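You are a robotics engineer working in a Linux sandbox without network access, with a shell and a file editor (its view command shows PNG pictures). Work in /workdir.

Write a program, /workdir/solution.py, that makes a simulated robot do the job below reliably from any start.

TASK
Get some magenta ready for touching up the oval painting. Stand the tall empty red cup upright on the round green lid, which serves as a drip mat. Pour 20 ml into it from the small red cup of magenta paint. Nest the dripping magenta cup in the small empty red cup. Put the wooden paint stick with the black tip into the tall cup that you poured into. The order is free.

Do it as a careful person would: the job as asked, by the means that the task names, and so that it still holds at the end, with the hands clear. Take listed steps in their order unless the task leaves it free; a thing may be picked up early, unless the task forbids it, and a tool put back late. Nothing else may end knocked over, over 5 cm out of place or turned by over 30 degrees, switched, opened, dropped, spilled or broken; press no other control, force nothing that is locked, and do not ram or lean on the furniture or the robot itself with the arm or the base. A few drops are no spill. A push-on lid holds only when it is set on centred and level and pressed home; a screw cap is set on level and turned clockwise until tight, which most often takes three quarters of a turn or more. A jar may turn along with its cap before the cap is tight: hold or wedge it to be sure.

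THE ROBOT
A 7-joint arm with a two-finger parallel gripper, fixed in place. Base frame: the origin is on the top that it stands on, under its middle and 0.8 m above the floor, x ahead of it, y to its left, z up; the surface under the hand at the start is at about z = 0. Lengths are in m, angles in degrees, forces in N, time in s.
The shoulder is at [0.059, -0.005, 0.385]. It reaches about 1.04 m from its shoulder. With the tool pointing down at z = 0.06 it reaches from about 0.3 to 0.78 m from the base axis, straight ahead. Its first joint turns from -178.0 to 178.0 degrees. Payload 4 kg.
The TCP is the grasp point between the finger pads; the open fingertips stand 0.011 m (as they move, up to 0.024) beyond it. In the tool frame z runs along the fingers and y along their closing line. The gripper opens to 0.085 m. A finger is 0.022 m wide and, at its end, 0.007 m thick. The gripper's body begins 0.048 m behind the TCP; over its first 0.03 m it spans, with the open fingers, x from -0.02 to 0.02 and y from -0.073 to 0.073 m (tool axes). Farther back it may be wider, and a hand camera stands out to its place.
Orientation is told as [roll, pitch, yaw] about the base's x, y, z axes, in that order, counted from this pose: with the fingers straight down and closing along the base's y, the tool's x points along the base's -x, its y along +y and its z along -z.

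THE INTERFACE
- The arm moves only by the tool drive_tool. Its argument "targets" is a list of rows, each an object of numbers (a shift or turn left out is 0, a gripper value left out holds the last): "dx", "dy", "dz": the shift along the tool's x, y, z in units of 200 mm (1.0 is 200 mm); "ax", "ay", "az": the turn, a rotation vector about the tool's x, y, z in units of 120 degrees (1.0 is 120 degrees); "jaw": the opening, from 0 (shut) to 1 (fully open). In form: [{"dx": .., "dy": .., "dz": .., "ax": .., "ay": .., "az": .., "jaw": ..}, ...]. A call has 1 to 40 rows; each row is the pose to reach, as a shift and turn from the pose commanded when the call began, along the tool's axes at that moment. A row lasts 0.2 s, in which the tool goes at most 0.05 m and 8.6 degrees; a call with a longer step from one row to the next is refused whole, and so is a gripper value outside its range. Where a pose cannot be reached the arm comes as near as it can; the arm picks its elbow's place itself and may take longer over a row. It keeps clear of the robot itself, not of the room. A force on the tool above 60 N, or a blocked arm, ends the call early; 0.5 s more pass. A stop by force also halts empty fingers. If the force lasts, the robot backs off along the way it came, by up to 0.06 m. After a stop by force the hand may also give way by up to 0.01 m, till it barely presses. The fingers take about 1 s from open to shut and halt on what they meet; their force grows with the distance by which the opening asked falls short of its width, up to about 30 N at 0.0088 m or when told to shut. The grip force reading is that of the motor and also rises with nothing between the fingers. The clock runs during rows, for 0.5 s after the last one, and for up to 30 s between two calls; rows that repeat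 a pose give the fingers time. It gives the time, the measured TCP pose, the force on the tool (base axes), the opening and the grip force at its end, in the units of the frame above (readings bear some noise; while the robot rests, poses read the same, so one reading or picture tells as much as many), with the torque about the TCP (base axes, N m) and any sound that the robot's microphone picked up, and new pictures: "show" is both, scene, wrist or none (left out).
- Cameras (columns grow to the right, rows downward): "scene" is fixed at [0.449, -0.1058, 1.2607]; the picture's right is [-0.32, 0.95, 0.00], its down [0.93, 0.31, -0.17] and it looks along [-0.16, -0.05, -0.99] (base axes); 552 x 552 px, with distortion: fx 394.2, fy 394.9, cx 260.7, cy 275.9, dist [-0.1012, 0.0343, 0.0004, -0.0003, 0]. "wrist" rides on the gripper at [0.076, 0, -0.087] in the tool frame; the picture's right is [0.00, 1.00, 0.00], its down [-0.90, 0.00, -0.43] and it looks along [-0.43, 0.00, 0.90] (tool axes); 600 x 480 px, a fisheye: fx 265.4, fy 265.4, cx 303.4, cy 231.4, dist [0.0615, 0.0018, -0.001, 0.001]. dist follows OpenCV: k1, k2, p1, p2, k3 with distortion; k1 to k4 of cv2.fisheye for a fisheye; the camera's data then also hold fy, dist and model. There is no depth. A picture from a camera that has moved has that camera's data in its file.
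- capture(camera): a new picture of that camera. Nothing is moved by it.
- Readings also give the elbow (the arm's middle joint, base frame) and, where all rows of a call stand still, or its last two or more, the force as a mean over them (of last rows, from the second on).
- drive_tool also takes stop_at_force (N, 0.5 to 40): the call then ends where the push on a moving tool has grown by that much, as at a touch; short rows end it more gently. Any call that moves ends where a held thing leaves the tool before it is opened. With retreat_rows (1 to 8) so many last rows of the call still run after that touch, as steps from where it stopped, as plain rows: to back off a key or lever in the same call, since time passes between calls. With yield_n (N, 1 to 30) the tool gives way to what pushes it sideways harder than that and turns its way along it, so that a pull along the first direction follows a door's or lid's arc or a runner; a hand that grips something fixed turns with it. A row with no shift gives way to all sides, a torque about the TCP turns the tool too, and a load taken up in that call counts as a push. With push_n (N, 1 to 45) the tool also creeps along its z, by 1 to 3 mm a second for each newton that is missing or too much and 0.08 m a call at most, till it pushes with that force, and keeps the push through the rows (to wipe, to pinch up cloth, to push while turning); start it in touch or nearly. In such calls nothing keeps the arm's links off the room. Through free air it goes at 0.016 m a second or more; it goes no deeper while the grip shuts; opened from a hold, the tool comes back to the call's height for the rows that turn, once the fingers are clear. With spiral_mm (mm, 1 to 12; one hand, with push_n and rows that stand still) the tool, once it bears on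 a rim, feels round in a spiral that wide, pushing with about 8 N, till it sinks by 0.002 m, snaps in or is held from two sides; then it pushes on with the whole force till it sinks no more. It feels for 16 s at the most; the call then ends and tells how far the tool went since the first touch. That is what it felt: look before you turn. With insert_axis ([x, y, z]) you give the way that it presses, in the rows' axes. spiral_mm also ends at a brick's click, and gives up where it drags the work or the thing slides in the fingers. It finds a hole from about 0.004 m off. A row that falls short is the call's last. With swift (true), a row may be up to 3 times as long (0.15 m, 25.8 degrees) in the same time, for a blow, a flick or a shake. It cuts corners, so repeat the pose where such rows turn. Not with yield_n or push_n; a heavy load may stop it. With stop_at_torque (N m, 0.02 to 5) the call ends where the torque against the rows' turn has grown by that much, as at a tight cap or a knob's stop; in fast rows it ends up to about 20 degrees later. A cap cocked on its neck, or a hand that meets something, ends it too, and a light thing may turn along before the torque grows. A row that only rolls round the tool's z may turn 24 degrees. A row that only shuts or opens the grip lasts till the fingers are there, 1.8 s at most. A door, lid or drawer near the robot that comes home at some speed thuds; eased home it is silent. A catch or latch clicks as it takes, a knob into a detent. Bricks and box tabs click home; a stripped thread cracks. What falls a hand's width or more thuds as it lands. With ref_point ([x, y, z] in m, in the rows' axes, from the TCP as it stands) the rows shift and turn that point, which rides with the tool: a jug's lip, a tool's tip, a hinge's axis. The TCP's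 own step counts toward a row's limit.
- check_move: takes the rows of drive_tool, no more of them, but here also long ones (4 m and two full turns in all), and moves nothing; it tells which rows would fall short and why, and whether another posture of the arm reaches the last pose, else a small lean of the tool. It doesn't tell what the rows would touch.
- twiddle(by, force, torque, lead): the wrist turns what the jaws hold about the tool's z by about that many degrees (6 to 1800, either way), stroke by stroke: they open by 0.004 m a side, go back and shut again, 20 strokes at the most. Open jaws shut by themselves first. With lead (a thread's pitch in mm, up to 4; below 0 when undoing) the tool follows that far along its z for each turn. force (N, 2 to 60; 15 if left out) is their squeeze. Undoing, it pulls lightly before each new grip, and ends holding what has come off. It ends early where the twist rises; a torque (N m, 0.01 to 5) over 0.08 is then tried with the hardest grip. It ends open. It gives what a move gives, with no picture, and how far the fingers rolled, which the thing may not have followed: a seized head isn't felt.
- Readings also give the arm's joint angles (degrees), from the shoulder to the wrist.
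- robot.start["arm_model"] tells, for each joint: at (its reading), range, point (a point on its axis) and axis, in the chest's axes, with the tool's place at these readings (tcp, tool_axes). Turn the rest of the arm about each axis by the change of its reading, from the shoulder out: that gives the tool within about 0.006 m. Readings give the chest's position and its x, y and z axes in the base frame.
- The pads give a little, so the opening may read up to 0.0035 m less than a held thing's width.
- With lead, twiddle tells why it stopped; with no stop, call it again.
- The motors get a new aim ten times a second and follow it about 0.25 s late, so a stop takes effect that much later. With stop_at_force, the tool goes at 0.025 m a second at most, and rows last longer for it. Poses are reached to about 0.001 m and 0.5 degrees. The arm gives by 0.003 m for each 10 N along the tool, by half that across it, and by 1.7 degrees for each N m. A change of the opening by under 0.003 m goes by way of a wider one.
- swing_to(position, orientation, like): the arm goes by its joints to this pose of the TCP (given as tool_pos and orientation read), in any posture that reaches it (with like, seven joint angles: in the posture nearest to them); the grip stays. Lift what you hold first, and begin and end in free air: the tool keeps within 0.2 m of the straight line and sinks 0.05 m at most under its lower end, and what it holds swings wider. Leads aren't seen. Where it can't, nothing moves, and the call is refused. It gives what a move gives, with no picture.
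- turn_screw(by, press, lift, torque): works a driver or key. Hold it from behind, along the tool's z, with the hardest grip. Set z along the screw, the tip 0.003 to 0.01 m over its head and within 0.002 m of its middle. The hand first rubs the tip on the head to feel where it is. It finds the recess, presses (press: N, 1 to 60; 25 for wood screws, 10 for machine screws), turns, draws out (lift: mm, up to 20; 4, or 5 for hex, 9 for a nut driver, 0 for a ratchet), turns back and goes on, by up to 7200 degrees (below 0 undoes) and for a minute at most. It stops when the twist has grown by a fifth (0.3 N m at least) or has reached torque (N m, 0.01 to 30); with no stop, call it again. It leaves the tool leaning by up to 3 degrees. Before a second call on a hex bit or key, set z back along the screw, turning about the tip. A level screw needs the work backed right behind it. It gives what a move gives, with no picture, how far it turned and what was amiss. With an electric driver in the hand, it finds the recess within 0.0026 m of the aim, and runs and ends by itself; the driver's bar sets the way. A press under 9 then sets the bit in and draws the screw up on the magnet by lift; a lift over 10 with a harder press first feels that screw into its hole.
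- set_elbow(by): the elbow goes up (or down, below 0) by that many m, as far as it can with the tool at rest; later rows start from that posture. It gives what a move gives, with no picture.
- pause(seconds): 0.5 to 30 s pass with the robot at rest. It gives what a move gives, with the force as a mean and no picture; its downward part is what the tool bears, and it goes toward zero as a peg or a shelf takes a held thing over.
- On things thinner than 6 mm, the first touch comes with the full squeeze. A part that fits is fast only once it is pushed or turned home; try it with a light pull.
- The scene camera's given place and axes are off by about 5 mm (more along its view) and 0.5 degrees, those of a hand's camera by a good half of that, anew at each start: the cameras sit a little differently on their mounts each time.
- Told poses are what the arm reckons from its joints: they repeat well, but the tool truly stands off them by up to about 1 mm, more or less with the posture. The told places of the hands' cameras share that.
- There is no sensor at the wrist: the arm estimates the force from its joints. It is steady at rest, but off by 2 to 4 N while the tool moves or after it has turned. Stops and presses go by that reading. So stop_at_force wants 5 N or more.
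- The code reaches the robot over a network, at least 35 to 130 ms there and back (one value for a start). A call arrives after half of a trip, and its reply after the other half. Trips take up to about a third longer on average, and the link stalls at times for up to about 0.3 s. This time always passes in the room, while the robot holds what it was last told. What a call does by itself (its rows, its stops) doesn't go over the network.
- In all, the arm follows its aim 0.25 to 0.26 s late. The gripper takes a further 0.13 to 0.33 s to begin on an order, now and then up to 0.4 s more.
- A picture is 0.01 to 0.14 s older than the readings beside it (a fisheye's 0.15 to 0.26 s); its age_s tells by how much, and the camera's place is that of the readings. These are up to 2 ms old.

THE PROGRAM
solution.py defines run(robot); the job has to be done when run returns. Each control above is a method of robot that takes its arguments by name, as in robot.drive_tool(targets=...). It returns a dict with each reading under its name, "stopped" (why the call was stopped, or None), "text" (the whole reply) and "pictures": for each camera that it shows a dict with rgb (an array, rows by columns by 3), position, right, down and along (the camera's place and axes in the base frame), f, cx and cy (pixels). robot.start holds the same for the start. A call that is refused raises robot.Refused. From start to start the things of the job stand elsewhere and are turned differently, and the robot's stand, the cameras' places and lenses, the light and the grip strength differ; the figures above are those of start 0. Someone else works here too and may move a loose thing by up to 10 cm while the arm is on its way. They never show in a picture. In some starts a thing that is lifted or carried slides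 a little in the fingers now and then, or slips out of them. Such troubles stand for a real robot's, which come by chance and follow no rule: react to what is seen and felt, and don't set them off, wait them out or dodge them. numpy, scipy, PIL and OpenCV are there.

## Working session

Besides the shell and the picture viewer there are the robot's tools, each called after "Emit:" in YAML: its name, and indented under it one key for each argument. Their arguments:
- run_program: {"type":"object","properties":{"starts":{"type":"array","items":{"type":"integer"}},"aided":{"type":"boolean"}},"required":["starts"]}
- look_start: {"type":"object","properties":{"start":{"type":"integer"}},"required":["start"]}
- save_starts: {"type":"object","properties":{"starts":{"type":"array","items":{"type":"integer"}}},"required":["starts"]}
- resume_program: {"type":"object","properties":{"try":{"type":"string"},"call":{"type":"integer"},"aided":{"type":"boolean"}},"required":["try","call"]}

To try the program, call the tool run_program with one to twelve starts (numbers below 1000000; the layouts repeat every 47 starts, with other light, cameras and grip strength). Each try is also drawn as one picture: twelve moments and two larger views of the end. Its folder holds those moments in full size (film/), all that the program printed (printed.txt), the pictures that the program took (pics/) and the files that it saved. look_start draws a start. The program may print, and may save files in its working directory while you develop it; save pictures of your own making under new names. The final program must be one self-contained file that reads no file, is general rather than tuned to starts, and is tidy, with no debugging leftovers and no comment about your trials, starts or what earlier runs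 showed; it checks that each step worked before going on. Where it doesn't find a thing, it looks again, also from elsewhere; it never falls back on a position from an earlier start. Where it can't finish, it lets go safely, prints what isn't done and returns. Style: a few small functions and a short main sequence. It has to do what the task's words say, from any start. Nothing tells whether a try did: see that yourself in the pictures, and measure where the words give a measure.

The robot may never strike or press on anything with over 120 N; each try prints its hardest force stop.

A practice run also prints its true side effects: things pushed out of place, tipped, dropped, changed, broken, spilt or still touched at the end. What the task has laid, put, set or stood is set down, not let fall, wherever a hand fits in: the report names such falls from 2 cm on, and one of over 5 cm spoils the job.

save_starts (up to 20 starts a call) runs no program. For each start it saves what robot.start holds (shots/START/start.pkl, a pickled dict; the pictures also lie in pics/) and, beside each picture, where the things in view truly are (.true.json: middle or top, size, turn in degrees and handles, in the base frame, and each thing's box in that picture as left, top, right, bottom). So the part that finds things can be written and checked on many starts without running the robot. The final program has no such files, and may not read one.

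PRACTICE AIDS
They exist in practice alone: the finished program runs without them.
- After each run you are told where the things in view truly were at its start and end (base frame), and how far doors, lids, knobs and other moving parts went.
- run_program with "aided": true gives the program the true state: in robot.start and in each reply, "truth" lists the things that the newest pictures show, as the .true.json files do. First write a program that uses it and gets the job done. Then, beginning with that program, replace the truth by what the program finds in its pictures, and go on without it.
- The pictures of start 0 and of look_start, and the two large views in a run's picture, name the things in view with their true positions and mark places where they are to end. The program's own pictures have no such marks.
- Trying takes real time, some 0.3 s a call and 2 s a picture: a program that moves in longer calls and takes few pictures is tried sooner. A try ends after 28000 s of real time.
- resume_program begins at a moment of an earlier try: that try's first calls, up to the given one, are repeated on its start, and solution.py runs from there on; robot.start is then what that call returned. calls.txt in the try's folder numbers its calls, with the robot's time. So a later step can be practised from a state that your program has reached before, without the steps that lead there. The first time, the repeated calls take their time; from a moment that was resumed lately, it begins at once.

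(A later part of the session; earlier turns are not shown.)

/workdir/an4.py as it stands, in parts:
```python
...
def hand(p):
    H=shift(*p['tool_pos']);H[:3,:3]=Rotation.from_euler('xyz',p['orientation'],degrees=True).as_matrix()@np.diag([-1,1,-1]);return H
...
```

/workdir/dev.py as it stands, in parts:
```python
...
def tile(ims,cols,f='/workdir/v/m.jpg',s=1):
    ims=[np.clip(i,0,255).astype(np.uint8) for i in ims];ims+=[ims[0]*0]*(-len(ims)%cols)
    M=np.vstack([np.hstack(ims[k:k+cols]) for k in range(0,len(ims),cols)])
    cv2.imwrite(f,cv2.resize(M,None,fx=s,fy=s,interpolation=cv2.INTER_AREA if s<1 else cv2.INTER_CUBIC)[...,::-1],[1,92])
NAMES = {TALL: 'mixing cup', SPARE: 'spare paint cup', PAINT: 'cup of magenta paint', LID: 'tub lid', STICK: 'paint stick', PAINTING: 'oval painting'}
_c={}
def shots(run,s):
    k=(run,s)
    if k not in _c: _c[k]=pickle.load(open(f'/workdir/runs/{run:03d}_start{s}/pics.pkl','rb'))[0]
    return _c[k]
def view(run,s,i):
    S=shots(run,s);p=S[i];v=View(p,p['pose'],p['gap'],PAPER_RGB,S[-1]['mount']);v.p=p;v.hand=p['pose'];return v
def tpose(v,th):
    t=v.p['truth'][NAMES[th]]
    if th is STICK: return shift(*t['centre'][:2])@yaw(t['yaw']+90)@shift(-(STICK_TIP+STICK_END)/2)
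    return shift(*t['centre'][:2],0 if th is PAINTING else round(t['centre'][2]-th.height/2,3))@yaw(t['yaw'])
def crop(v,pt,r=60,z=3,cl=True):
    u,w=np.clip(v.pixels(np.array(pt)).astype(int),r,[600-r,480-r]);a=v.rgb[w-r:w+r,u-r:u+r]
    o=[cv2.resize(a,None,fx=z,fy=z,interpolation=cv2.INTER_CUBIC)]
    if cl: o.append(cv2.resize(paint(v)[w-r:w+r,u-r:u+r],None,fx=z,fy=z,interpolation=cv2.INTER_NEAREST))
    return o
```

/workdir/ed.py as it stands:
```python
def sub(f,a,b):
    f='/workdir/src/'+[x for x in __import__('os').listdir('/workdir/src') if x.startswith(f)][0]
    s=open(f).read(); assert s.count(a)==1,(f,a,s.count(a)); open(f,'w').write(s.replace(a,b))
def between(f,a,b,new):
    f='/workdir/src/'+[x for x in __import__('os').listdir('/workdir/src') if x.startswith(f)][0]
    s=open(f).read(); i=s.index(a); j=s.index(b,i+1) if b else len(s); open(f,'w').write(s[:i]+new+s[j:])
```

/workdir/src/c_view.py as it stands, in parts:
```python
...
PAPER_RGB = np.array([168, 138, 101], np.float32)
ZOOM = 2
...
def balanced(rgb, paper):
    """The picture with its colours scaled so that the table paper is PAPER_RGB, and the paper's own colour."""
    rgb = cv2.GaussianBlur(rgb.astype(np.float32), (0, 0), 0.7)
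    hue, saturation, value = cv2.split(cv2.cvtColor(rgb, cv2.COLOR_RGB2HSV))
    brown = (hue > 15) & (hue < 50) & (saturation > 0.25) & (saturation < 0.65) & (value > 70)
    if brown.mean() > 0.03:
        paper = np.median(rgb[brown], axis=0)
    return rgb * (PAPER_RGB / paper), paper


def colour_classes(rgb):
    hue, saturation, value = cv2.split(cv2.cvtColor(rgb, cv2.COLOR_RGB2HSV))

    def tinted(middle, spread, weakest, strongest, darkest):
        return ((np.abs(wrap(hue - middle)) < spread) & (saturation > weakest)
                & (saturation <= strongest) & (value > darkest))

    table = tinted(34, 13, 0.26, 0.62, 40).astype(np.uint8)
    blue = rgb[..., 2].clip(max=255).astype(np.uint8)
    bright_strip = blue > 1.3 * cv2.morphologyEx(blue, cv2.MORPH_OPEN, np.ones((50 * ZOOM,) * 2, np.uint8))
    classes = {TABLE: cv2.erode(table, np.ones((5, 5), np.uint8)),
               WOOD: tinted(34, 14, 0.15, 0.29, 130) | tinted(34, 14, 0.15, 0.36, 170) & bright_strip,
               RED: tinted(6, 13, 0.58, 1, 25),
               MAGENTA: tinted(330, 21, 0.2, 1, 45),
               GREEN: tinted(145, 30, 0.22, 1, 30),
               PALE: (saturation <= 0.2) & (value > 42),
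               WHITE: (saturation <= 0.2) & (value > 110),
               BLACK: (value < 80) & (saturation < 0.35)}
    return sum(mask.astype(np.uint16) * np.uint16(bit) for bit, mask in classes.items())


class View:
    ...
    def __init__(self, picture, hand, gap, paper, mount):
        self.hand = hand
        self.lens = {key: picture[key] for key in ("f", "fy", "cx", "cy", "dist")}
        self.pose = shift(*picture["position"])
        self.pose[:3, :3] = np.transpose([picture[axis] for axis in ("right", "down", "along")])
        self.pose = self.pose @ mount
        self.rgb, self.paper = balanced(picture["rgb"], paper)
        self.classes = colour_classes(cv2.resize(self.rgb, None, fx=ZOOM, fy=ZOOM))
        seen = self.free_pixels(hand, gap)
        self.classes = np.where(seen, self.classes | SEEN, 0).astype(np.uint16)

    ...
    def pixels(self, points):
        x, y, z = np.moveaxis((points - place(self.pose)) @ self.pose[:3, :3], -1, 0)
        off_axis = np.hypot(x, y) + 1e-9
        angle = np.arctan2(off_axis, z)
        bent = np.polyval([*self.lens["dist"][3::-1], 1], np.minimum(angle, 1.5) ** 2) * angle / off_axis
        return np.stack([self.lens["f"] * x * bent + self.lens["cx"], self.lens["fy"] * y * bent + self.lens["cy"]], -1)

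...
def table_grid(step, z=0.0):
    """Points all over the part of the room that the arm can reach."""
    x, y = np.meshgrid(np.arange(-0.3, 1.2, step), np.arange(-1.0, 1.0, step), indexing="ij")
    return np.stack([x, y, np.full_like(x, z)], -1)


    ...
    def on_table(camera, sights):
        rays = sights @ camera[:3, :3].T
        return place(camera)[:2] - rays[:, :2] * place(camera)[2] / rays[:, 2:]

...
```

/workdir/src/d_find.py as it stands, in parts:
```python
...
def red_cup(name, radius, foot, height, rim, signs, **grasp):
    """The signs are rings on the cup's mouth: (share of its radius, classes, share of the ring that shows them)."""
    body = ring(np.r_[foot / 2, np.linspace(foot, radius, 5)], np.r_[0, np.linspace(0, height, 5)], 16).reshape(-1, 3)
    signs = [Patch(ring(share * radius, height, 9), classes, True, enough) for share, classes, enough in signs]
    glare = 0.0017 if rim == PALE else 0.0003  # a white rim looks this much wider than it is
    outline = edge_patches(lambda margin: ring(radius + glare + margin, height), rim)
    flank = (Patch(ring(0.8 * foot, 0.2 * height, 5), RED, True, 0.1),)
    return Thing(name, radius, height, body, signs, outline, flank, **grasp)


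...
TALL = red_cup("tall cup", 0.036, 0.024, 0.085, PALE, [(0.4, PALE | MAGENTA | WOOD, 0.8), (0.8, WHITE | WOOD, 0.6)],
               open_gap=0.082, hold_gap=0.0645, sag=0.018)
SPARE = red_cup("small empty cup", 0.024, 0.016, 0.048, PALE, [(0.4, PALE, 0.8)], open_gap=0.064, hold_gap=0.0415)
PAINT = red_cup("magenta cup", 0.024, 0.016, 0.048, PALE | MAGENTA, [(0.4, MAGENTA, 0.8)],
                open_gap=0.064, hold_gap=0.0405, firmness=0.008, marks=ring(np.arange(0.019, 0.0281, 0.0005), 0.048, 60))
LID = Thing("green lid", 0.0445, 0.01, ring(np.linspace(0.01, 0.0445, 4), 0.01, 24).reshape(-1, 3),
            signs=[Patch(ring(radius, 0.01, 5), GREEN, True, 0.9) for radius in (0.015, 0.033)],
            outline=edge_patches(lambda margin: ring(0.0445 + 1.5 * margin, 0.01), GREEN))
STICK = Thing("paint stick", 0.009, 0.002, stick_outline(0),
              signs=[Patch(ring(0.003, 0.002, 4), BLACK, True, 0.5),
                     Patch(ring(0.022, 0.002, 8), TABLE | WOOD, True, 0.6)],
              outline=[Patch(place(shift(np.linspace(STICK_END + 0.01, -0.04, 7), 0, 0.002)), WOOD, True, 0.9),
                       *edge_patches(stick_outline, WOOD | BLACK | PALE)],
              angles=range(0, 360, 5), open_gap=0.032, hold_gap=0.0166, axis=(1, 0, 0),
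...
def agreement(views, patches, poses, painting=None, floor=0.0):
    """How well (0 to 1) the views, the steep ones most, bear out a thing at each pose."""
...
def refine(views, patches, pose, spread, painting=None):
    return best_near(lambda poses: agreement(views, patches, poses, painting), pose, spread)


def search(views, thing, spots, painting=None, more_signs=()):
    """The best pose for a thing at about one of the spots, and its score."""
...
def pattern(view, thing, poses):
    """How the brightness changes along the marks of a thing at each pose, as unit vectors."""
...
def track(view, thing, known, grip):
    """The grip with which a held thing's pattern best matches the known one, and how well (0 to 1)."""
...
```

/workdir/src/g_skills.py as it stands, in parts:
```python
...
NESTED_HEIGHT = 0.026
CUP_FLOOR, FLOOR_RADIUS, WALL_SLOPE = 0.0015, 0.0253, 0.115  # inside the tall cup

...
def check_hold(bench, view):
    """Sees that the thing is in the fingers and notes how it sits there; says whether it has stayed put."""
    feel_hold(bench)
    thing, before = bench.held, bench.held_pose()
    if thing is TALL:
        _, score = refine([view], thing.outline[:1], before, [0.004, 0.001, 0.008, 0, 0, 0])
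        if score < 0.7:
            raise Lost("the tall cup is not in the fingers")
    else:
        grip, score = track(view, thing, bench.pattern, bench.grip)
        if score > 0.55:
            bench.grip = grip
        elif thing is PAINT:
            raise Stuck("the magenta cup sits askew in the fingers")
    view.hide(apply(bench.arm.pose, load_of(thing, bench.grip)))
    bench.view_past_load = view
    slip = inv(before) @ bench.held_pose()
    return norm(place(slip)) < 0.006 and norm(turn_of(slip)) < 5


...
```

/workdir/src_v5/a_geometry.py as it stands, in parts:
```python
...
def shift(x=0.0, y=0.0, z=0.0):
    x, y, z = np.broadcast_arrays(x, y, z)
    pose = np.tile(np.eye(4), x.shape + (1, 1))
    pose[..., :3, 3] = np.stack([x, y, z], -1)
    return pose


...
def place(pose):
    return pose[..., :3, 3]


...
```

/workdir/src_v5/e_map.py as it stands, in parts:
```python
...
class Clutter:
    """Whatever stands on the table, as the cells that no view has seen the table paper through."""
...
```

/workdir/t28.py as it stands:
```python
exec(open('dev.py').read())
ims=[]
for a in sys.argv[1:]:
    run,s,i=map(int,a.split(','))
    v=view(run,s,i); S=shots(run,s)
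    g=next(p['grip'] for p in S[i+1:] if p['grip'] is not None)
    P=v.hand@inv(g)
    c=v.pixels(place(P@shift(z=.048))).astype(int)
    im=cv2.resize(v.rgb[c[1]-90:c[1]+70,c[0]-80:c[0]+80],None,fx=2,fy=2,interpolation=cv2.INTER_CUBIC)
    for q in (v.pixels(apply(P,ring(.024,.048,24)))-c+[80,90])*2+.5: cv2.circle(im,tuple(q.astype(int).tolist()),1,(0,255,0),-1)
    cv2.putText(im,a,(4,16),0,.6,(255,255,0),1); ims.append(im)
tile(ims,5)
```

```bash
cd /workdir && cat > /tmp/e.py <<'EOF'
from ed import *
sub('c','''    return rgb * (PAPER_RGB / paper), paper
''','''    overexposed = rgb[..., 0] > 250
    rgb *= PAPER_RGB / paper
    rgb[overexposed, 0] = np.maximum(rgb[overexposed, 0], 1.1 * rgb[overexposed, 1])
    return rgb, paper
''')
sub('c','def colour_classes(rgb):\n','def colour_classes(rgb, strip_width):\n')
sub('c','np.ones((50 * ZOOM,) * 2, np.uint8)','np.ones((strip_width,) * 2, np.uint8)')
sub('c','''        self.classes = colour_classes(cv2.resize(self.rgb, None, fx=ZOOM, fy=ZOOM))
''','''        strip_width = int(ZOOM * self.lens["f"] * 0.026 / max(place(self.pose)[2], 0.1))
        self.classes = colour_classes(cv2.resize(self.rgb, None, fx=ZOOM, fy=ZOOM), strip_width)
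''')
sub('c','WOOD: tinted(34, 14, 0.15, 0.29, 130) | tinted(34, 14, 0.15, 0.36, 170) & bright_strip,','WOOD: tinted(34, 14, 0.15, 0.28, 130) | (tinted(36, 18, 0.12, 0.36, 150) & bright_strip),')
EOF
PYTHONPATH=. python3 /tmp/e.py; cat > t36.py <<'EOF'
exec(open('dev.py').read())
D={}
for d in sorted(glob.glob(sys.argv[1])): D[int(d.split('start')[1])]=int(d[5:8])
things=[t for t in NAMES if t.name.split()[-1] in sys.argv[3] or t.name.split()[0] in sys.argv[3]] if len(sys.argv)>3 else [TALL,PAINT,SPARE,LID,STICK]
for s,run in list(D.items())[int(sys.argv[2])::2]:
    V=[view(run,s,i) for i in range(10)]
    C=Clutter(V); spots=table_grid(.008).reshape(-1,3); spots=spots[C.on_table(spots)]
    S=shots(run,s); pa=S[10]['poses']['painting']; v=view(run,s,9); o=[]
    for th in things:
        T=tpose(v,th)
        sp=spots if th is not SPARE else spots[norm(spots-place(tpose(v,TALL)),axis=1)>.046]
        p,sc=search(V,th,sp,pa,th.flank)
        q,sq=search(V,th,sp[norm(sp-place(T),axis=1)>.04],pa,th.flank)
        o.append('%s %.2f/%.2f %.0f'%(th.name[:3],sc,sq,1e3*norm(place(p)-place(T)) if p is not None else -1))
    print(s,' | '.join(o),flush=True); _c.clear()
EOF
export OMP_NUM_THREADS=1; (python3 t36.py 'runs/04[179]_start*' 0 > /tmp/a.txt &  python3 t36.py 'runs/04[179]_start*' 1 > /tmp/b.txt; wait); sort -n /tmp/a.txt /tmp/b.txt
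```

```text
1 tal 0.73/0.27 1 | mag 0.68/0.00 2 | sma 0.52/0.31 1 | gre 0.69/0.22 1 | pai 0.76/0.28 2
2 tal 0.82/0.23 4 | mag 0.78/0.00 3 | sma 0.79/0.30 2 | gre 0.68/0.33 1 | pai 0.73/0.36 1
4 tal 0.74/0.20 2 | mag 0.63/0.00 3 | sma 0.89/0.30 2 | gre 0.58/0.26 1 | pai 0.68/0.27 2
5 tal 0.75/0.22 1 | mag 0.74/0.11 2 | sma 0.94/0.31 1 | gre 0.76/0.26 2 | pai 0.77/0.18 1
6 tal 0.89/0.20 0 | mag 0.77/0.00 1 | sma 0.95/0.29 1 | gre 0.70/0.29 1 | pai 0.79/0.42 2
7 tal 0.85/0.24 1 | mag 0.75/0.00 1 | sma 0.89/0.29 1 | gre 0.76/0.27 1 | pai 0.77/0.25 1
8 tal 0.89/0.21 3 | mag 0.80/0.00 1 | sma 0.93/0.30 2 | gre 0.75/0.29 2 | pai 0.82/0.30 3
10 tal 0.88/0.26 1 | mag 0.79/0.00 1 | sma 0.86/0.14 1 | gre 0.71/0.27 4 | pai 0.77/0.21 1
11 tal 0.83/0.22 1 | mag 0.72/0.00 1 | sma 0.90/0.31 0 | gre 0.74/0.29 1 | pai 0.75/0.45 2
12 tal 0.92/0.26 1 | mag 0.79/0.00 2 | sma 0.95/0.29 0 | gre 0.77/0.30 1 | pai 0.76/0.30 1
13 tal 0.36/0.14 7 | mag 0.76/0.00 1 | sma 0.82/0.18 1 | gre 0.73/0.30 2 | pai 0.72/0.23 4
14 tal 0.86/0.24 1 | mag 0.73/0.00 2 | sma 0.94/0.29 1 | gre 0.71/0.29 3 | pai 0.77/0.25 2
16 tal 0.56/0.23 2 | mag 0.78/0.00 1 | sma 0.26/0.26 592 | gre 0.66/0.30 3 | pai 0.77/0.30 3
17 tal 0.87/0.25 1 | mag 0.82/0.00 0 | sma 0.93/0.30 0 | gre 0.64/0.29 0 | pai 0.75/0.32 2
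18 tal 0.56/0.23 2 | mag 0.68/0.00 2 | sma 0.86/0.27 3 | gre 0.75/0.29 1 | pai 0.81/0.22 2
26 tal 0.93/0.28 1 | mag 0.75/0.00 1 | sma 0.87/0.21 0 | gre 0.54/0.32 2 | pai 0.69/0.28 2
38 tal 0.41/0.22 4 | mag 0.69/0.00 4 | sma 0.22/0.23 883 | gre 0.79/0.29 2 | pai 0.78/0.30 1
39 tal 0.84/0.15 2 | mag 0.65/0.00 2 | sma 0.30/0.30 455 | gre 0.65/0.29 1 | pai 0.67/0.20 3
41 tal 0.90/0.17 1 | mag 0.78/0.11 1 | sma 0.92/0.30 1 | gre 0.65/0.27 1 | pai 0.74/0.22 2
60 tal 0.39/0.15 1 | mag 0.87/0.00 2 | sma 0.86/0.18 2 | gre 0.77/0.31 3 | pai 0.75/0.23 1
61 tal 0.87/0.22 2 | mag 0.71/0.06 2 | sma 0.96/0.30 1 | gre 0.72/0.29 2 | pai 0.73/0.28 1
63 tal 0.53/0.25 4 | mag 0.73/0.00 4 | sma 0.24/0.24 603 | gre 0.75/0.31 1 | pai 0.79/0.23 2
68 tal 0.87/0.21 5 | mag 0.63/0.00 1 | sma 0.96/0.30 2 | gre 0.77/0.31 1 | pai 0.72/0.32 4
79 tal 0.87/0.22 2 | mag 0.83/0.00 1 | sma 0.87/0.27 1 | gre 0.82/0.29 1 | pai 0.68/0.18 2
83 tal 0.91/0.22 1 | mag 0.81/0.00 2 | sma 0.85/0.32 1 | gre 0.65/0.29 2 | pai 0.82/0.17 2
84 tal 0.74/0.35 2 | mag 0.54/0.00 2 | sma 0.28/0.28 473 | gre 0.75/0.29 2 | pai 0.69/0.29 2
88 tal 0.88/0.23 1 | mag 0.77/0.00 1 | sma 0.88/0.33 1 | gre 0.69/0.27 2 | pai 0.74/0.30 1
```

```bash
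cd /workdir && cat > t37.py <<'EOF'
exec(open('dev.py').read())
ims=[]
for run,s,th in [(47,16,SPARE),(49,38,SPARE),(47,39,SPARE),(47,84,SPARE),(47,13,TALL),(49,38,TALL)]:
    V=[view(run,s,i) for i in range(10)]; pa=shots(run,s)[10]['poses']['painting']; P=tpose(V[9],th)
    Q=[*th.flank,*th.signs,*th.outline]
    p,sc=refine(V,Q,P,[.004,.004,0,0,0,0],pa)
    print(s,round(sc,2),[round(float(agreement(V,[q],p[None],pa)[0]),2) for q in Q])
    for v in V: ims+=[crop(v,place(p)+[0,0,th.height],25,3,False)[0]]
tile(ims,10)
EOF
python3 t37.py; grep -h 'search small' runs/047_start{16,39,84}/log.txt runs/049_start38/log.txt | cut -c1-100
```

```text
16 0.59 [0.64, 1.0, 0.96, 0.95]
38 0.35 [0.56, 1.0, 0.75, 0.84]
39 0.28 [0.49, 1.0, 0.64, 0.91]
84 0.34 [0.72, 1.0, 0.71, 0.66]
13 0.37 [0.43, 1.0, 1.0, 0.99, 0.87]
38 0.4 [1.0, 1.0, 1.0, 0.98, 0.41]
  43.7 search small empty cup pic 9 0.26 (array([590.6, -40.2,   0. ]), 0)
 151.2 search small empty cup pic 22 0.28 (array([665.5,  -0.9,   0. ]), 0)
 187.2 search small empty cup pic 32 0.87 (array([-0.2, -1.4,  0. ]), 0)
 196.2 search small empty cup pic 34 0.98 (array([-0.2, -1.9,  0. ]), 0)
  44.7 search small empty cup pic 9 0.30 (array([ 436. , -131.8,    0. ]), 0)
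 136.6 search small empty cup pic 22 0.33 (array([ 337.9, -232.8,    0. ]), 0)
 168.6 search small empty cup pic 30 0.87 (array([-1.3, -0.3,  0. ]), 0)
 177.7 search small empty cup pic 32 0.92 (array([-2. , -0.2,  0. ]), 0)
  39.6 search small empty cup pic 9 0.28 (array([ 409.3, -237.2,    0. ]), 0)
 178.4 search small empty cup pic 26 0.37 (array([ 281.2, -248.8,    0. ]), 0)
 213.6 search small empty cup pic 36 0.69 (array([-0.9, -3.6,  0. ]), 0)
 222.8 search small empty cup pic 38 0.82 (array([ 0.1, -2.2,  0. ]), 0)
  43.7 search small empty cup pic 9 0.22 (array([-635.7,  612.8,    0. ]), 0)
 219.9 search small empty cup pic 36 0.94 (array([-1.2,  0.1,  0. ]), 0)
 229.1 search small empty cup pic 38 1.00 (array([-1.6, -0.4,  0. ]), 0)
```

View /workdir/v/m.jpg

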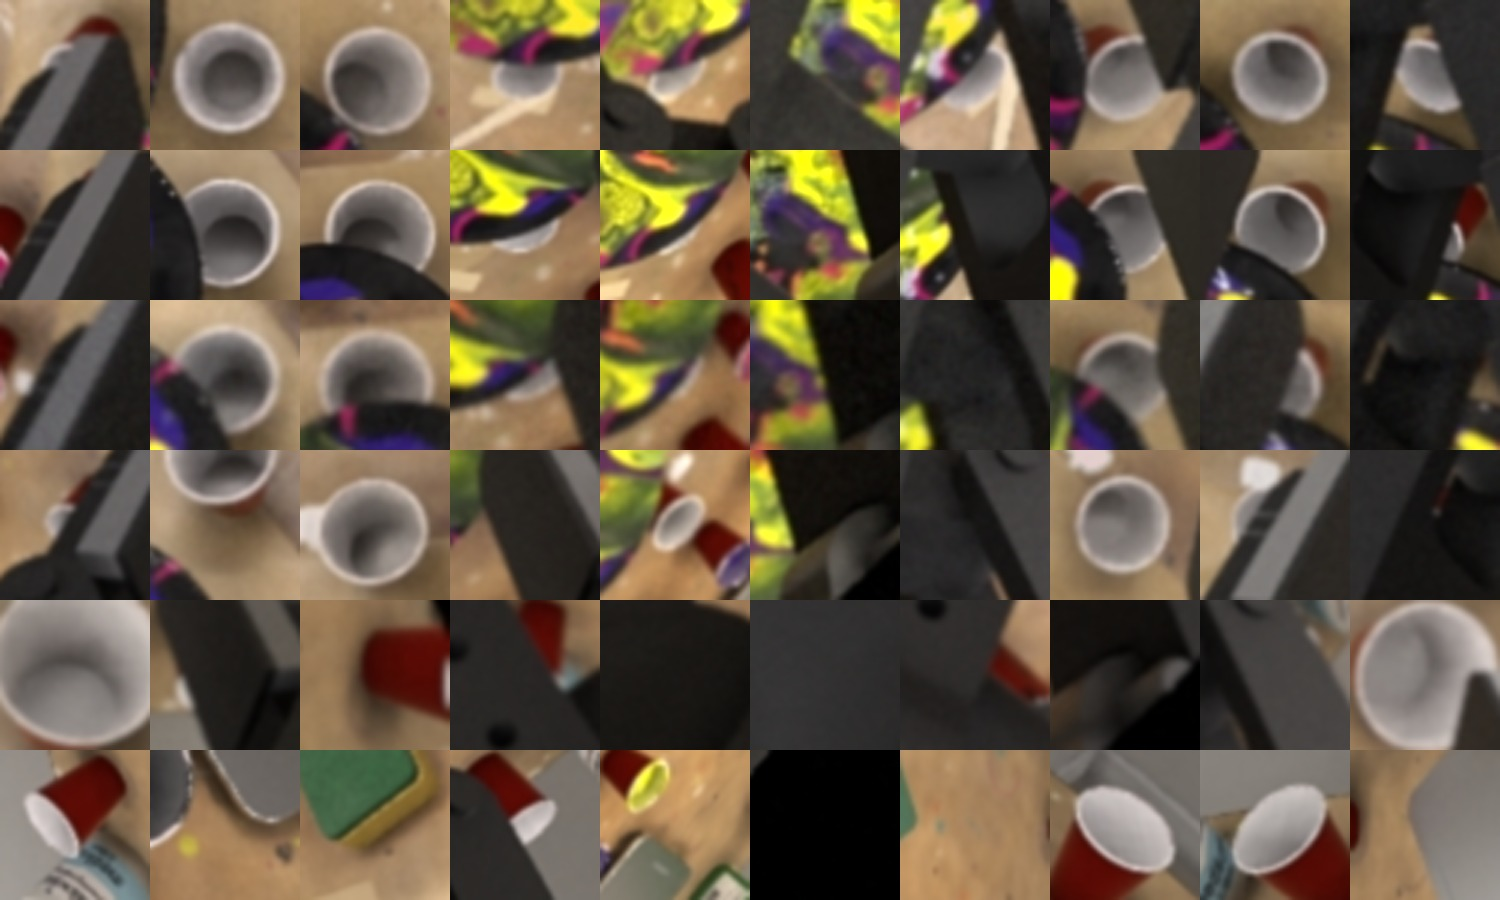

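```bash
cd /workdir && sed -i 's/RED, True, 0.1),)/RED, True, 0.04),)/' src/d_find.py; export OMP_NUM_THREADS=1; (python3 t36.py 'runs/04[179]_start*' 0 small,tall > /tmp/a.txt &  python3 t36.py 'runs/04[179]_start*' 1 small,tall > /tmp/b.txt; wait); sort -n /tmp/a.txt /tmp/b.txt | paste - -; cat t22.py
```

```text
1 tal 0.73/0.27 1 | sma 0.86/0.31 1	2 tal 0.82/0.22 4 | sma 0.79/0.30 2
4 tal 0.74/0.28 2 | sma 0.89/0.30 2	5 tal 0.75/0.26 1 | sma 0.94/0.31 1
6 tal 0.89/0.28 0 | sma 0.95/0.29 1	7 tal 0.85/0.24 1 | sma 0.89/0.29 1
8 tal 0.89/0.26 3 | sma 0.93/0.30 2	10 tal 0.88/0.22 1 | sma 0.93/0.13 1
11 tal 0.83/0.25 1 | sma 0.90/0.31 0	12 tal 0.92/0.30 1 | sma 0.95/0.29 0
13 tal 0.87/0.14 1 | sma 0.82/0.18 1	14 tal 0.86/0.28 1 | sma 0.94/0.29 1
16 tal 0.56/0.27 2 | sma 0.89/0.26 1	17 tal 0.87/0.23 1 | sma 0.93/0.30 0
18 tal 0.56/0.26 2 | sma 0.86/0.27 3	26 tal 0.93/0.28 1 | sma 0.87/0.29 0
38 tal 0.41/0.20 4 | sma 0.77/0.26 1	39 tal 0.84/0.19 2 | sma 0.45/0.30 5
41 tal 0.90/0.25 1 | sma 0.92/0.30 1	60 tal 0.90/0.15 1 | sma 0.86/0.17 2
61 tal 0.87/0.25 2 | sma 0.96/0.30 1	63 tal 0.53/0.25 4 | sma 0.90/0.26 2
68 tal 0.87/0.22 5 | sma 0.96/0.30 2	79 tal 0.87/0.29 2 | sma 0.87/0.28 1
83 tal 0.91/0.23 1 | sma 0.85/0.32 1	84 tal 0.74/0.35 2 | sma 0.28/0.28 473
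88 tal 0.88/0.23 1 | sma 0.88/0.33 1	
exec(open('dev.py').read())
ims=[]
for r,s,i in [(41,10,32),(41,8,28),(41,88,28),(41,61,28),(41,38,29),(41,60,28),(41,68,28),(41,79,28),(41,83,28),(41,84,43),(41,63,40),(40,35,31)]:
    v=view(r,s,i); P=v.p['poses']['tall cup']; v.hide(apply(v.hand,load_of(PAINT,v.p['grip'])))
    P,sc=refine([v],TALL.outline,P,[.003,.003,0,0,0,0])
    d=place(v.pose)-place(P)
    print(r,s,i,'%.2f'%sc,'angle %.0f'%np.degrees(np.arctan2(norm(d[:2]),d[2])),'h %.2f'%d[2],'gate %.2f'%agreement([v], [Patch(ring(0.014, 0.01, 24), MAGENTA | RED, True, 1)], P[None])[0],'%.1f'%paint_volume(v,P))
    ims.append(np.vstack(crop(v,place(P@shift(z=.06)),r=65,z=1.8)))
tile(ims,6)
```

```bash
cd /workdir && sed -i 's/0.0015, 0.0253, 0.115/0.0015, 0.0252, 0.115/' src/g_skills.py; ./lg.sh 049 18 200 | sed -n 9,70p
```

```text
 65.8 search green lid pic 11 0.83 (([-2.9, -0.2, 0. ]), 0)
 69.6 unwind
 80.4 search tall cup pic 14 0.99 (([-1.8, -1.1, -0.5]), 0)
 88.3 MOVED mixing cup [0.931, -0.173, 0.043] -> [0.979, -0.193, 0.043] tilt 0
 88.3 approach #0/27 cost 0.24 swivel 2 tilt 42 q [-15 68 -6 66 25 5 -19] 
 88.3 confirm tall cup pic 15 False 0.20 (([-49.8, 18.9, -0.5]), 0)
 88.3 grasp TROUBLE the tall cup is no longer where it was
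 99.5 unwind
 106.0 search green lid pic 17 0.85 (([-2.5, -0.1, 0. ]), 0)
 109.5 unwind
 120.3 search tall cup pic 20 0.71 (([-1.9, -0.4, -0.5]), 0)
 128.5 approach #0/9 cost 0.43 swivel 17 tilt 57 q [-29 79 -25 62 28 -11 6] 
 128.5 confirm tall cup pic 21 True 0.71 (([-3.2, -1.6, -0.5]), 0)
 130.3 confirm tall cup pic 22 True 0.70 (([-3.2, -1.2, -0.5]), 0)
 136.3 took tall cup 0.0645 0.1 real 22s
 138.9 hold tall cup pic 23 gap 0.0645 err (([-3.5, -1.2, 10.3]), 1) nom 0 
 153.9 approach #0/60 cost 0.24 swivel -105 tilt 57 q [ 22 75 57 100 -2 41 -105] 
 153.9 hold tall cup pic 24 gap 0.0645 err (([ 1.2, 3. , 11.5]), 1) nom 0 
 153.9 confirm green lid pic 24 True 0.94 (([ 2.3, -0.7, 0. ]), 0)
 166.8 released
 174.5 search tall cup pic 26 0.69 (([-2.3, -0.8, -0.5]), 0)
 174.5 confirm green lid pic 26 True 0.87 (([-1.2, -1.8, 0. ]), 0)
 182.9 search small empty cup pic 28 0.95 (([-1.7, -1.4, 0. ]), 0)
 190.1 unwind
 194.9 search magenta cup pic 30 0.78 (([-2., -1., 0.]), 0)
 205.1 approach #0/162 cost 0.00 swivel -59 tilt 0 q [ -8 45 21 103 -25 36 -36] 
 205.1 confirm magenta cup pic 31 True 0.79 (([-1.7, -1.1, 0. ]), 0)
 206.8 confirm magenta cup pic 32 True 0.76 (([-2.1, -0.3, 0. ]), 0)
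 212.9 took magenta cup 0.0447 14.2 real 25s
 215.8 hold magenta cup pic 34 gap 0.0447 track 0.89 [ 0.1 -0.1 -0.1] [-0.3 -0.2 -0.1] err (([-0.4, -0.9, -0.2]), 1) nom 1 
 226.1 approach #0/108 cost 0.00 swivel 31 tilt -66 q [-70 26 8 131 -8 24 74] 
 226.1 track 0.53 [ 1.4 0.6 -1.1] [-0.5 0.9 0.3]
 226.1 check_hold TROUBLE the magenta cup sits askew in the fingers
 240.0 stop: stopped in row 22: the force on the tool changed by as much as was ask [0.4961, -0.1704, 0.0519]
 245.5 released
 254.0 unwind
 259.4 search small empty cup pic 37 0.95 (([-2. , -1.5, 0. ]), 0)
 264.8 search magenta cup pic 39 0.77 (([-1.3, -0.7, 0. ]), 0)
 274.6 approach #0/162 cost 0.05 swivel -54 tilt 10 q [ 1 43 22 111 -17 24 -40] 
 274.6 confirm magenta cup pic 40 True 0.81 (([-1.6, -1.4, 0. ]), 0)
 276.3 confirm magenta cup pic 41 True 0.80 (([-1.6, -1.4, 0. ]), 0)
 282.4 took magenta cup 0.0453 13.6 real 69s
 285.8 hold magenta cup pic 43 gap 0.0447 track 0.77 [ 0.5 -0.4 -0.6] [-0.1 0.2 -0.3] err (([-0.2, 0.1, -0.4]), 0) nom 1 
 296.4 approach #0/102 cost 0.00 swivel 33 tilt -56 q [-90 25 -6 134 -20 19 93] 
 296.4 hold magenta cup pic 44 gap 0.0447 track 0.71 [0.4 0.4 0.1] [ 0.2 0.6 -0.2] err (([-1.7, 0.9, -0.7]), 1) nom 1 
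 296.4 confirm tall cup pic 44 True 0.96 (([-2. , -1.1, -0.5]), 0)
 300.4 hold magenta cup pic 45 gap 0.0447 track 0.72 [0.1 0.3 0.1] [ 0.2 -0.1 0.2] err (([-1.4, 0.9, -0.5]), 1) nom 0 
 300.4 confirm tall cup pic 45 True 0.85 (([-1. , -1.6, -0.5]), 0)
 320.7 tipped 59
 331.8 hold magenta cup pic 47 gap 0.0447 track 0.70 [ 0.1 -0. -0.5] [0.1 0.2 0. ] err (([-1.8, 0.1, -1.2]), 1) nom 1 
 331.8 confirm tall cup pic 47 True 0.96 (([-1.5, -1.7, -0.5]), 0)
 331.8 volume pic 47 16.356324692962943
 338.9 approach #0/100 cost 0.00 swivel 27 tilt -55 q [-92 11 -2 133 -18 33 86] 
 338.9 hold magenta cup pic 48 gap 0.0447 track 0.74 [ 0.1 -0. 0.3] [ 0.3 0.1 -0.3] err (([-1.8, 0.6, -0.3]), 1) nom 0 
 338.9 confirm tall cup pic 48 True 0.98 (([-3.4, -0.8, -0.5]), 0)
 344.2 hold magenta cup pic 49 gap 0.0447 track 0.72 [-0.3 -0.6 0.3] [-0. -0.1 0.2] err (([-1.9, 0.3, -0.5]), 1) nom 0 
 344.2 confirm tall cup pic 49 True 0.86 (([-1.9, -0.7, -0.5]), 0)
 365.5 tipped 64
 378.0 hold magenta cup pic 51 gap 0.0444 track 0.73 [ 0.3 0.4 -0.1] [ 0.2 -0.1 0.3] err (([-2.4, 0.3, -0.5]), 2) nom 1 
 378.0 confirm tall cup pic 51 True 0.99 (([-3.4, -0.9, -0.5]), 0)
 378.0 volume pic 51 21.11512317473651
 388.6 approach #0/108 cost 0.00 swivel 3 tilt 11 q [ 2 39 6 103 -11 28 12] 
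```

```bash
cd /workdir && python3 t28.py 49,18,33 49,18,34 49,18,42 49,18,43 49,18,44 49,18,47 49,18,48 49,18,51; python3 - <<'EOF'
exec(open('/workdir/dev.py').read())
a=cv2.imread('/workdir/v/m.jpg')[...,::-1]
v=view(49,18,35); P=v.hand@inv(v.p['grip']); c=v.pixels(place(P@shift(z=.048))).astype(int)
a[320:,960:1280]=np.clip(cv2.resize(v.rgb[c[1]-90:c[1]+70,c[0]-80:c[0]+80],None,fx=2,fy=2,interpolation=cv2.INTER_CUBIC),0,255)
tile([a],1)
EOF
grep -h -o 'hold magenta.*track [0-9.]*' runs/049_*/log.txt | awk '{print $NF}' | sort | tr '\n' ' '
```

```text
0.65 0.68 0.69 0.70 0.71 0.71 0.72 0.72 0.73 0.73 0.73 0.74 0.75 0.76 0.77 0.77 0.77 0.77 0.77 0.78 0.79 0.79 0.79 0.80 0.80 0.80 0.81 0.81 0.81 0.82 0.82 0.82 0.82 0.82 0.82 0.82 0.83 0.83 0.83 0.83 0.84 0.84 0.85 0.86 0.86 0.86 0.89 0.90 0.90 0.90 0.90 0.91 0.91 0.92 0.92 0.93 0.94 0.94 0.95 0.95 0.97 0.97 0.97 0.97 
```

View /workdir/v/m.jpg

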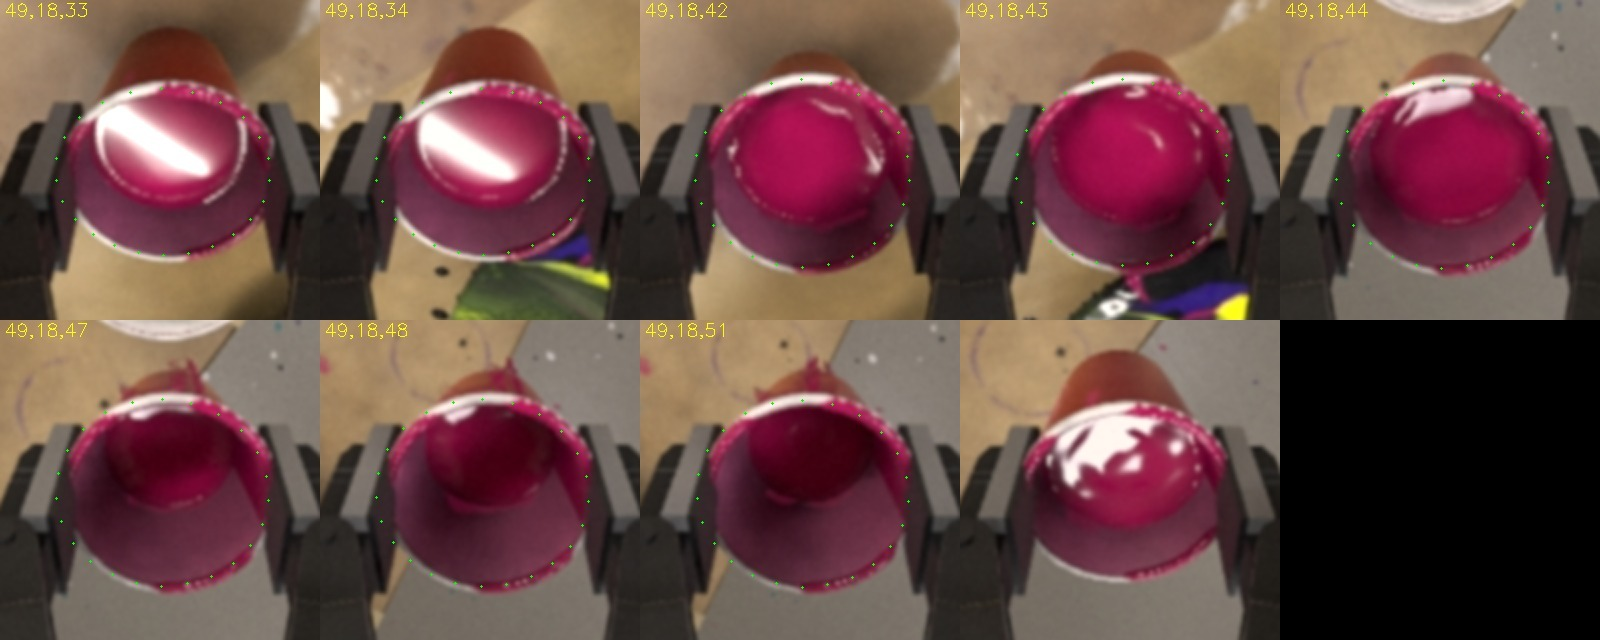

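```bash
cd /workdir && sed -i 's/        if score > 0.55:/        if score > FOUND:/' src/g_skills.py; for s in 38 17 41; do echo == $s; ./lg.sh 049 $s 200 | grep -B4 'no longer'; done; ./lg.sh 049 41 200 | tail -16; grep -h 'hold paint' runs/049_*/log.txt | sed 's/array//g; s/  */ /g' | cut -c25-150
```

```text
== 38
 86.3 search tall cup pic 14 0.96 (([-0.8, 0.9, -0.5]), 0)
 94.6 MOVED mixing cup [0.977, -0.306, 0.043] -> [0.984, -0.248, 0.043] tilt 0
 94.6 approach #0/4 cost 0.93 swivel -16 tilt 57 q [ 0 82 34 54 5 -4 -46] 
 94.6 confirm tall cup pic 15 False 0.24 (([ -7.8, -57.1, -0.5]), 0)
 94.6 grasp TROUBLE the tall cup is no longer where it was
== 17
 75.5 search tall cup pic 14 0.99 (([ 0.3, -0.2, -0.5]), 0)
 83.1 MOVED mixing cup [0.891, -0.199, 0.043] -> [0.84, -0.251, 0.043] tilt 0
 83.1 approach #0/38 cost 0.00 swivel 18 tilt 42 q [-29 68 -20 71 -11 4 39] 
 83.1 confirm tall cup pic 15 False 0.03 (([51.3, 51.8, -0.5]), 0)
 83.1 grasp TROUBLE the tall cup is no longer where it was
== 41
 276.0 grasp TROUBLE the hand has no clear way there
 282.6 approach #0/19 cost 0.00 swivel -8 tilt 30 q [-51 67 2 60 7 23 -15] 
 282.6 confirm paint stick pic 37 True 0.96 (([-2., 0., -1.]), 0)
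 284.4 confirm paint stick pic 38 False 0.25 (([-2., 0., -1.]), 0)
 284.4 slide TROUBLE the paint stick is no longer where it was
 351.9 confirm paint stick pic 46 True 0.97 (([-2.6, 0. , -1. ]), 0)
 358.0 stop: stopped in row 12: the force on the tool changed by as much as was ask [0.5399, -0.644, 0.0253]
 362.3 took paint stick 0.0182 3.3 real 26s
 365.2 track 0.29 [1.4 2.5 1.6] [ 1.8 -0.8 -0.2]
 365.2 hold paint stick pic 48 gap 0.0182 track 0.29 [1.4 2.5 1.6] [ 1.8 -0.8 -0.2] err (([-0.9, 0.6, -0.3]), 0) nom 0 
 377.4 approach #0/120 cost 0.36 swivel 142 tilt 86 q [-175 20 -52 128 -7 54 128] spin
 377.4 track 0.23 [-0.3 -0.5 -3.2] [ 0.4 -3.9 0.4]
 377.4 hold paint stick pic 49 gap 0.0182 track 0.23 [-0.3 -0.5 -3.2] [ 0.4 -3.9 0.4] err (([-2.2, 0.4, 6. ]), 13) nom 5 
 377.4 confirm tall cup pic 49 True 0.97 (([-1.8, -0.8, -0.5]), 0)
 387.3 stop: stopped in row 17: the held thing left the tool; the commanded pose is [0.0954, -0.2121, 0.1403]
 392.6 released
 392.6 check: would fall short: row 12, 13 (row 12: the arm would meet the robot's body; short by 0.061 m and 10.0 degrees; another posture of the arm reaches the last po
 401.1 search tall cup pic 51 0.64 (([ 0.1, -0.4, -0.5]), 0)
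 401.1 stick shows True
 401.1 confirm green lid pic 51 True 0.87 (([-0.1, 0.6, 0. ]), 0)
 401.1 real 849s
pic 42 gap 0.018 track 0.95 [ 0.1 -0.2 -0.2] [-1.8 -0.2 -0.7] err (([-1.2, -1.4, -1. ]), 1) nom 2 
pic 43 gap 0.018 track 0.67 [-0.6 0.8 -3.6] [ 1.2 2.6 -0.5] err (([-2.5, -0.9, -2.1]), 35) nom 34 SLID
pic 44 gap 0.0185 track 0.67 [-1.4 0.5 -2. ] [2.9 1.4 1.8] err (([ 1.8, 1.2, -5.2]), 35) nom 36 
pic 44 gap 0.0184 track 0.99 [-0.1 -0.2 -0.1] [-1.4 -0.4 0.6] err (([ 0.4, -0.5, -0.7]), 1) nom 2 
pic 45 gap 0.0184 track 0.93 [-0.2 -0.4 -0.6] [ 0.3 -0.1 -0.3] err (([-0.7, 0.8, -1. ]), 0) nom 1 
pic 40 gap 0.0183 track 0.92 [-0.1 1.7 2. ] [ 1.6 0.7 -0.5] err (([0.9, 1.5, 0.1]), 1) nom 1 
pic 41 gap 0.018 track 0.48 [-2.2 -1.5 -2.7] [-3.3 1.3 -0.6] err (([1.4, 1.8, 1.7]), 32) nom 33 
pic 46 gap 0.0185 track 0.92 [-1. 0.4 2.1] [ 0.2 1.3 -0. ] err (([-0.8, 1. , -0.1]), 1) nom 2 
pic 47 gap 0.018 track 0.66 [ 0.8 -1.7 -0.6] [1.9 4.2 0.7] err (([1.4, 0.9, 4.4]), 40) nom 38 SLID
pic 48 gap 0.018 track 0.66 [-1.7 -1.4 -1.6] [-2.8 0.8 -0.1] err (([-1.2, -1.2, 2.3]), 40) nom 39 
pic 59 gap 0.0183 track 0.98 [ 1.2 -0.4 -2.2] [-0.3 0.6 -0.3] err (([-2.4, -1.7, -2.7]), 1) nom 1 
pic 60 gap 0.0183 track 0.95 [ 0.5 -0.1 -2.8] [ 0.5 0.5 -0.1] err (([-1.2, 0.6, -5.6]), 37) nom 36 
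pic 40 gap 0.0184 track 0.99 [-0.6 -0.4 -1.4] [-0.3 0.9 -0.3] err (([ 1.3, -1.9, -1.4]), 1) nom 2 
pic 41 gap 0.0184 track 0.94 [3.1 1.9 0.1] [-3.2 -0.8 1.5] err (([-1.5, -0.9, -2.4]), 13) nom 13 
pic 58 gap 0.0179 track 0.95 [-0.8 0.9 1.5] [ 0.4 -0.2 0.5] err (([-0.2, -1. , -0.1]), 0) nom 0 
pic 59 gap 0.0184 track 0.92 [-0.1 0. 0.1] [ 0. -0.1 0.1] err (([-2. , -1.5, 1.5]), 37) nom 37 
pic 44 gap 0.0179 track 0.94 [-1.3 0.5 -0.2] [ 0.4 1.5 -0. ] err (([-0. , 0.9, -1.8]), 0) nom 2 
pic 45 gap 0.0179 track 0.61 [ 0.9 -1. 2.1] [ 1.8 -0.3 1.7] err (([-1.3, -1.9, 1.8]), 32) nom 34 
pic 48 gap 0.0182 track 0.29 [1.4 2.5 1.6] [ 1.8 -0.8 -0.2] err (([-0.9, 0.6, -0.3]), 0) nom 0 
pic 49 gap 0.0182 track 0.23 [-0.3 -0.5 -3.2] [ 0.4 -3.9 0.4] err (([-2.2, 0.4, 6. ]), 13) nom 5 
pic 40 gap 0.0181 track 0.93 [-1.9 0.6 0.6] [-1. -0.1 0.7] err (([ 1.1, -2.4, -0.1]), 0) nom 1 
pic 41 gap 0.0181 track 0.92 [ 0.3 -0.4 0.5] [ 1.2 -0. -0.6] err (([ 2.8, -0.4, 1.8]), 37) nom 37 
pic 40 gap 0.018 track 0.98 [ 0.5 -0.3 -0.8] [ 1.8 -1.4 0.1] err (([ 1. , 0.9, -0.7]), 0) nom 2 
pic 41 gap 0.018 track 0.95 [-1.3 1.7 -1.1] [-0.6 0.8 -0.7] err (([ 0.3, -0.3, -2.4]), 7) nom 7 
```

```bash
cd /workdir && cat > t38.py <<'EOF'
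exec(open('dev.py').read())
ims=[]
for d in sorted(glob.glob('runs/04[79]_start*')):
    run,s=int(d[5:8]),int(d.split('start')[1]); S=shots(run,s)
    for i,p in enumerate(S):
        if p['held']=='magenta cup' and 40<p['truth'][NAMES[PAINT]]['tilt']<140:
            k=i
            while S[k-1]['held']=='magenta cup': k-=1
            r=view(run,s,k+1); ref=pattern(r,PAINT,(r.hand@inv(S[k+2]['grip']))[None])[0]
            v=view(run,s,i); t=time.time(); g,sc=track(v,PAINT,ref,p['grip']); t=time.time()-t
            f=lambda g:np.degrees(np.arccos((v.hand@inv(g))[2,2]))
            print(s,'%.2f'%sc,'before %.1f after %.1f true %d'%(f(p['grip']),f(g),p['truth'][NAMES[PAINT]]['tilt']),'%.1fs'%t)
            if len(ims)<10: ims.append(crop(v,place(v.hand),100,1.5,False)[0])
    _c.clear()
tile(ims,5)
EOF
python3 t38.py
```

```text
10 0.73 before 60.4 after 60.8 true 60 2.1s
13 0.65 before 59.8 after 57.8 true 54 2.0s
13 0.77 before 67.2 after 65.7 true 63 1.4s
14 0.79 before 60.5 after 60.5 true 60 1.8s
16 0.74 before 60.1 after 60.6 true 61 1.6s
26 0.76 before 60.6 after 60.8 true 61 1.5s
39 0.67 before 60.1 after 60.2 true 60 1.7s
41 0.79 before 60.2 after 60.3 true 61 2.0s
63 0.73 before 60.7 after 61.3 true 62 1.4s
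79 0.73 before 60.3 after 60.3 true 60 1.8s
83 0.64 before 59.9 after 59.6 true 57 1.8s
83 0.62 before 64.3 after 63.7 true 62 1.2s
84 0.72 before 60.7 after 61.0 true 61 1.9s
1 0.75 before 60.5 after 60.6 true 61 1.2s
11 0.80 before 60.6 after 60.4 true 61 1.8s
12 0.77 before 60.3 after 60.4 true 60 1.3s
17 0.58 before 60.2 after 60.3 true 62 1.6s
18 0.70 before 60.2 after 60.0 true 59 1.2s
18 0.71 before 64.8 after 64.6 true 64 1.8s
2 0.77 before 60.4 after 60.7 true 61 1.2s
38 0.75 before 60.2 after 60.1 true 60 1.7s
4 0.67 before 60.4 after 60.1 true 60 1.3s
41 0.82 before 60.6 after 60.7 true 61 1.9s
5 0.82 before 60.3 after 60.6 true 60 1.1s
6 0.74 before 60.7 after 60.6 true 61 1.7s
7 0.76 before 60.5 after 60.5 true 60 1.1s
```

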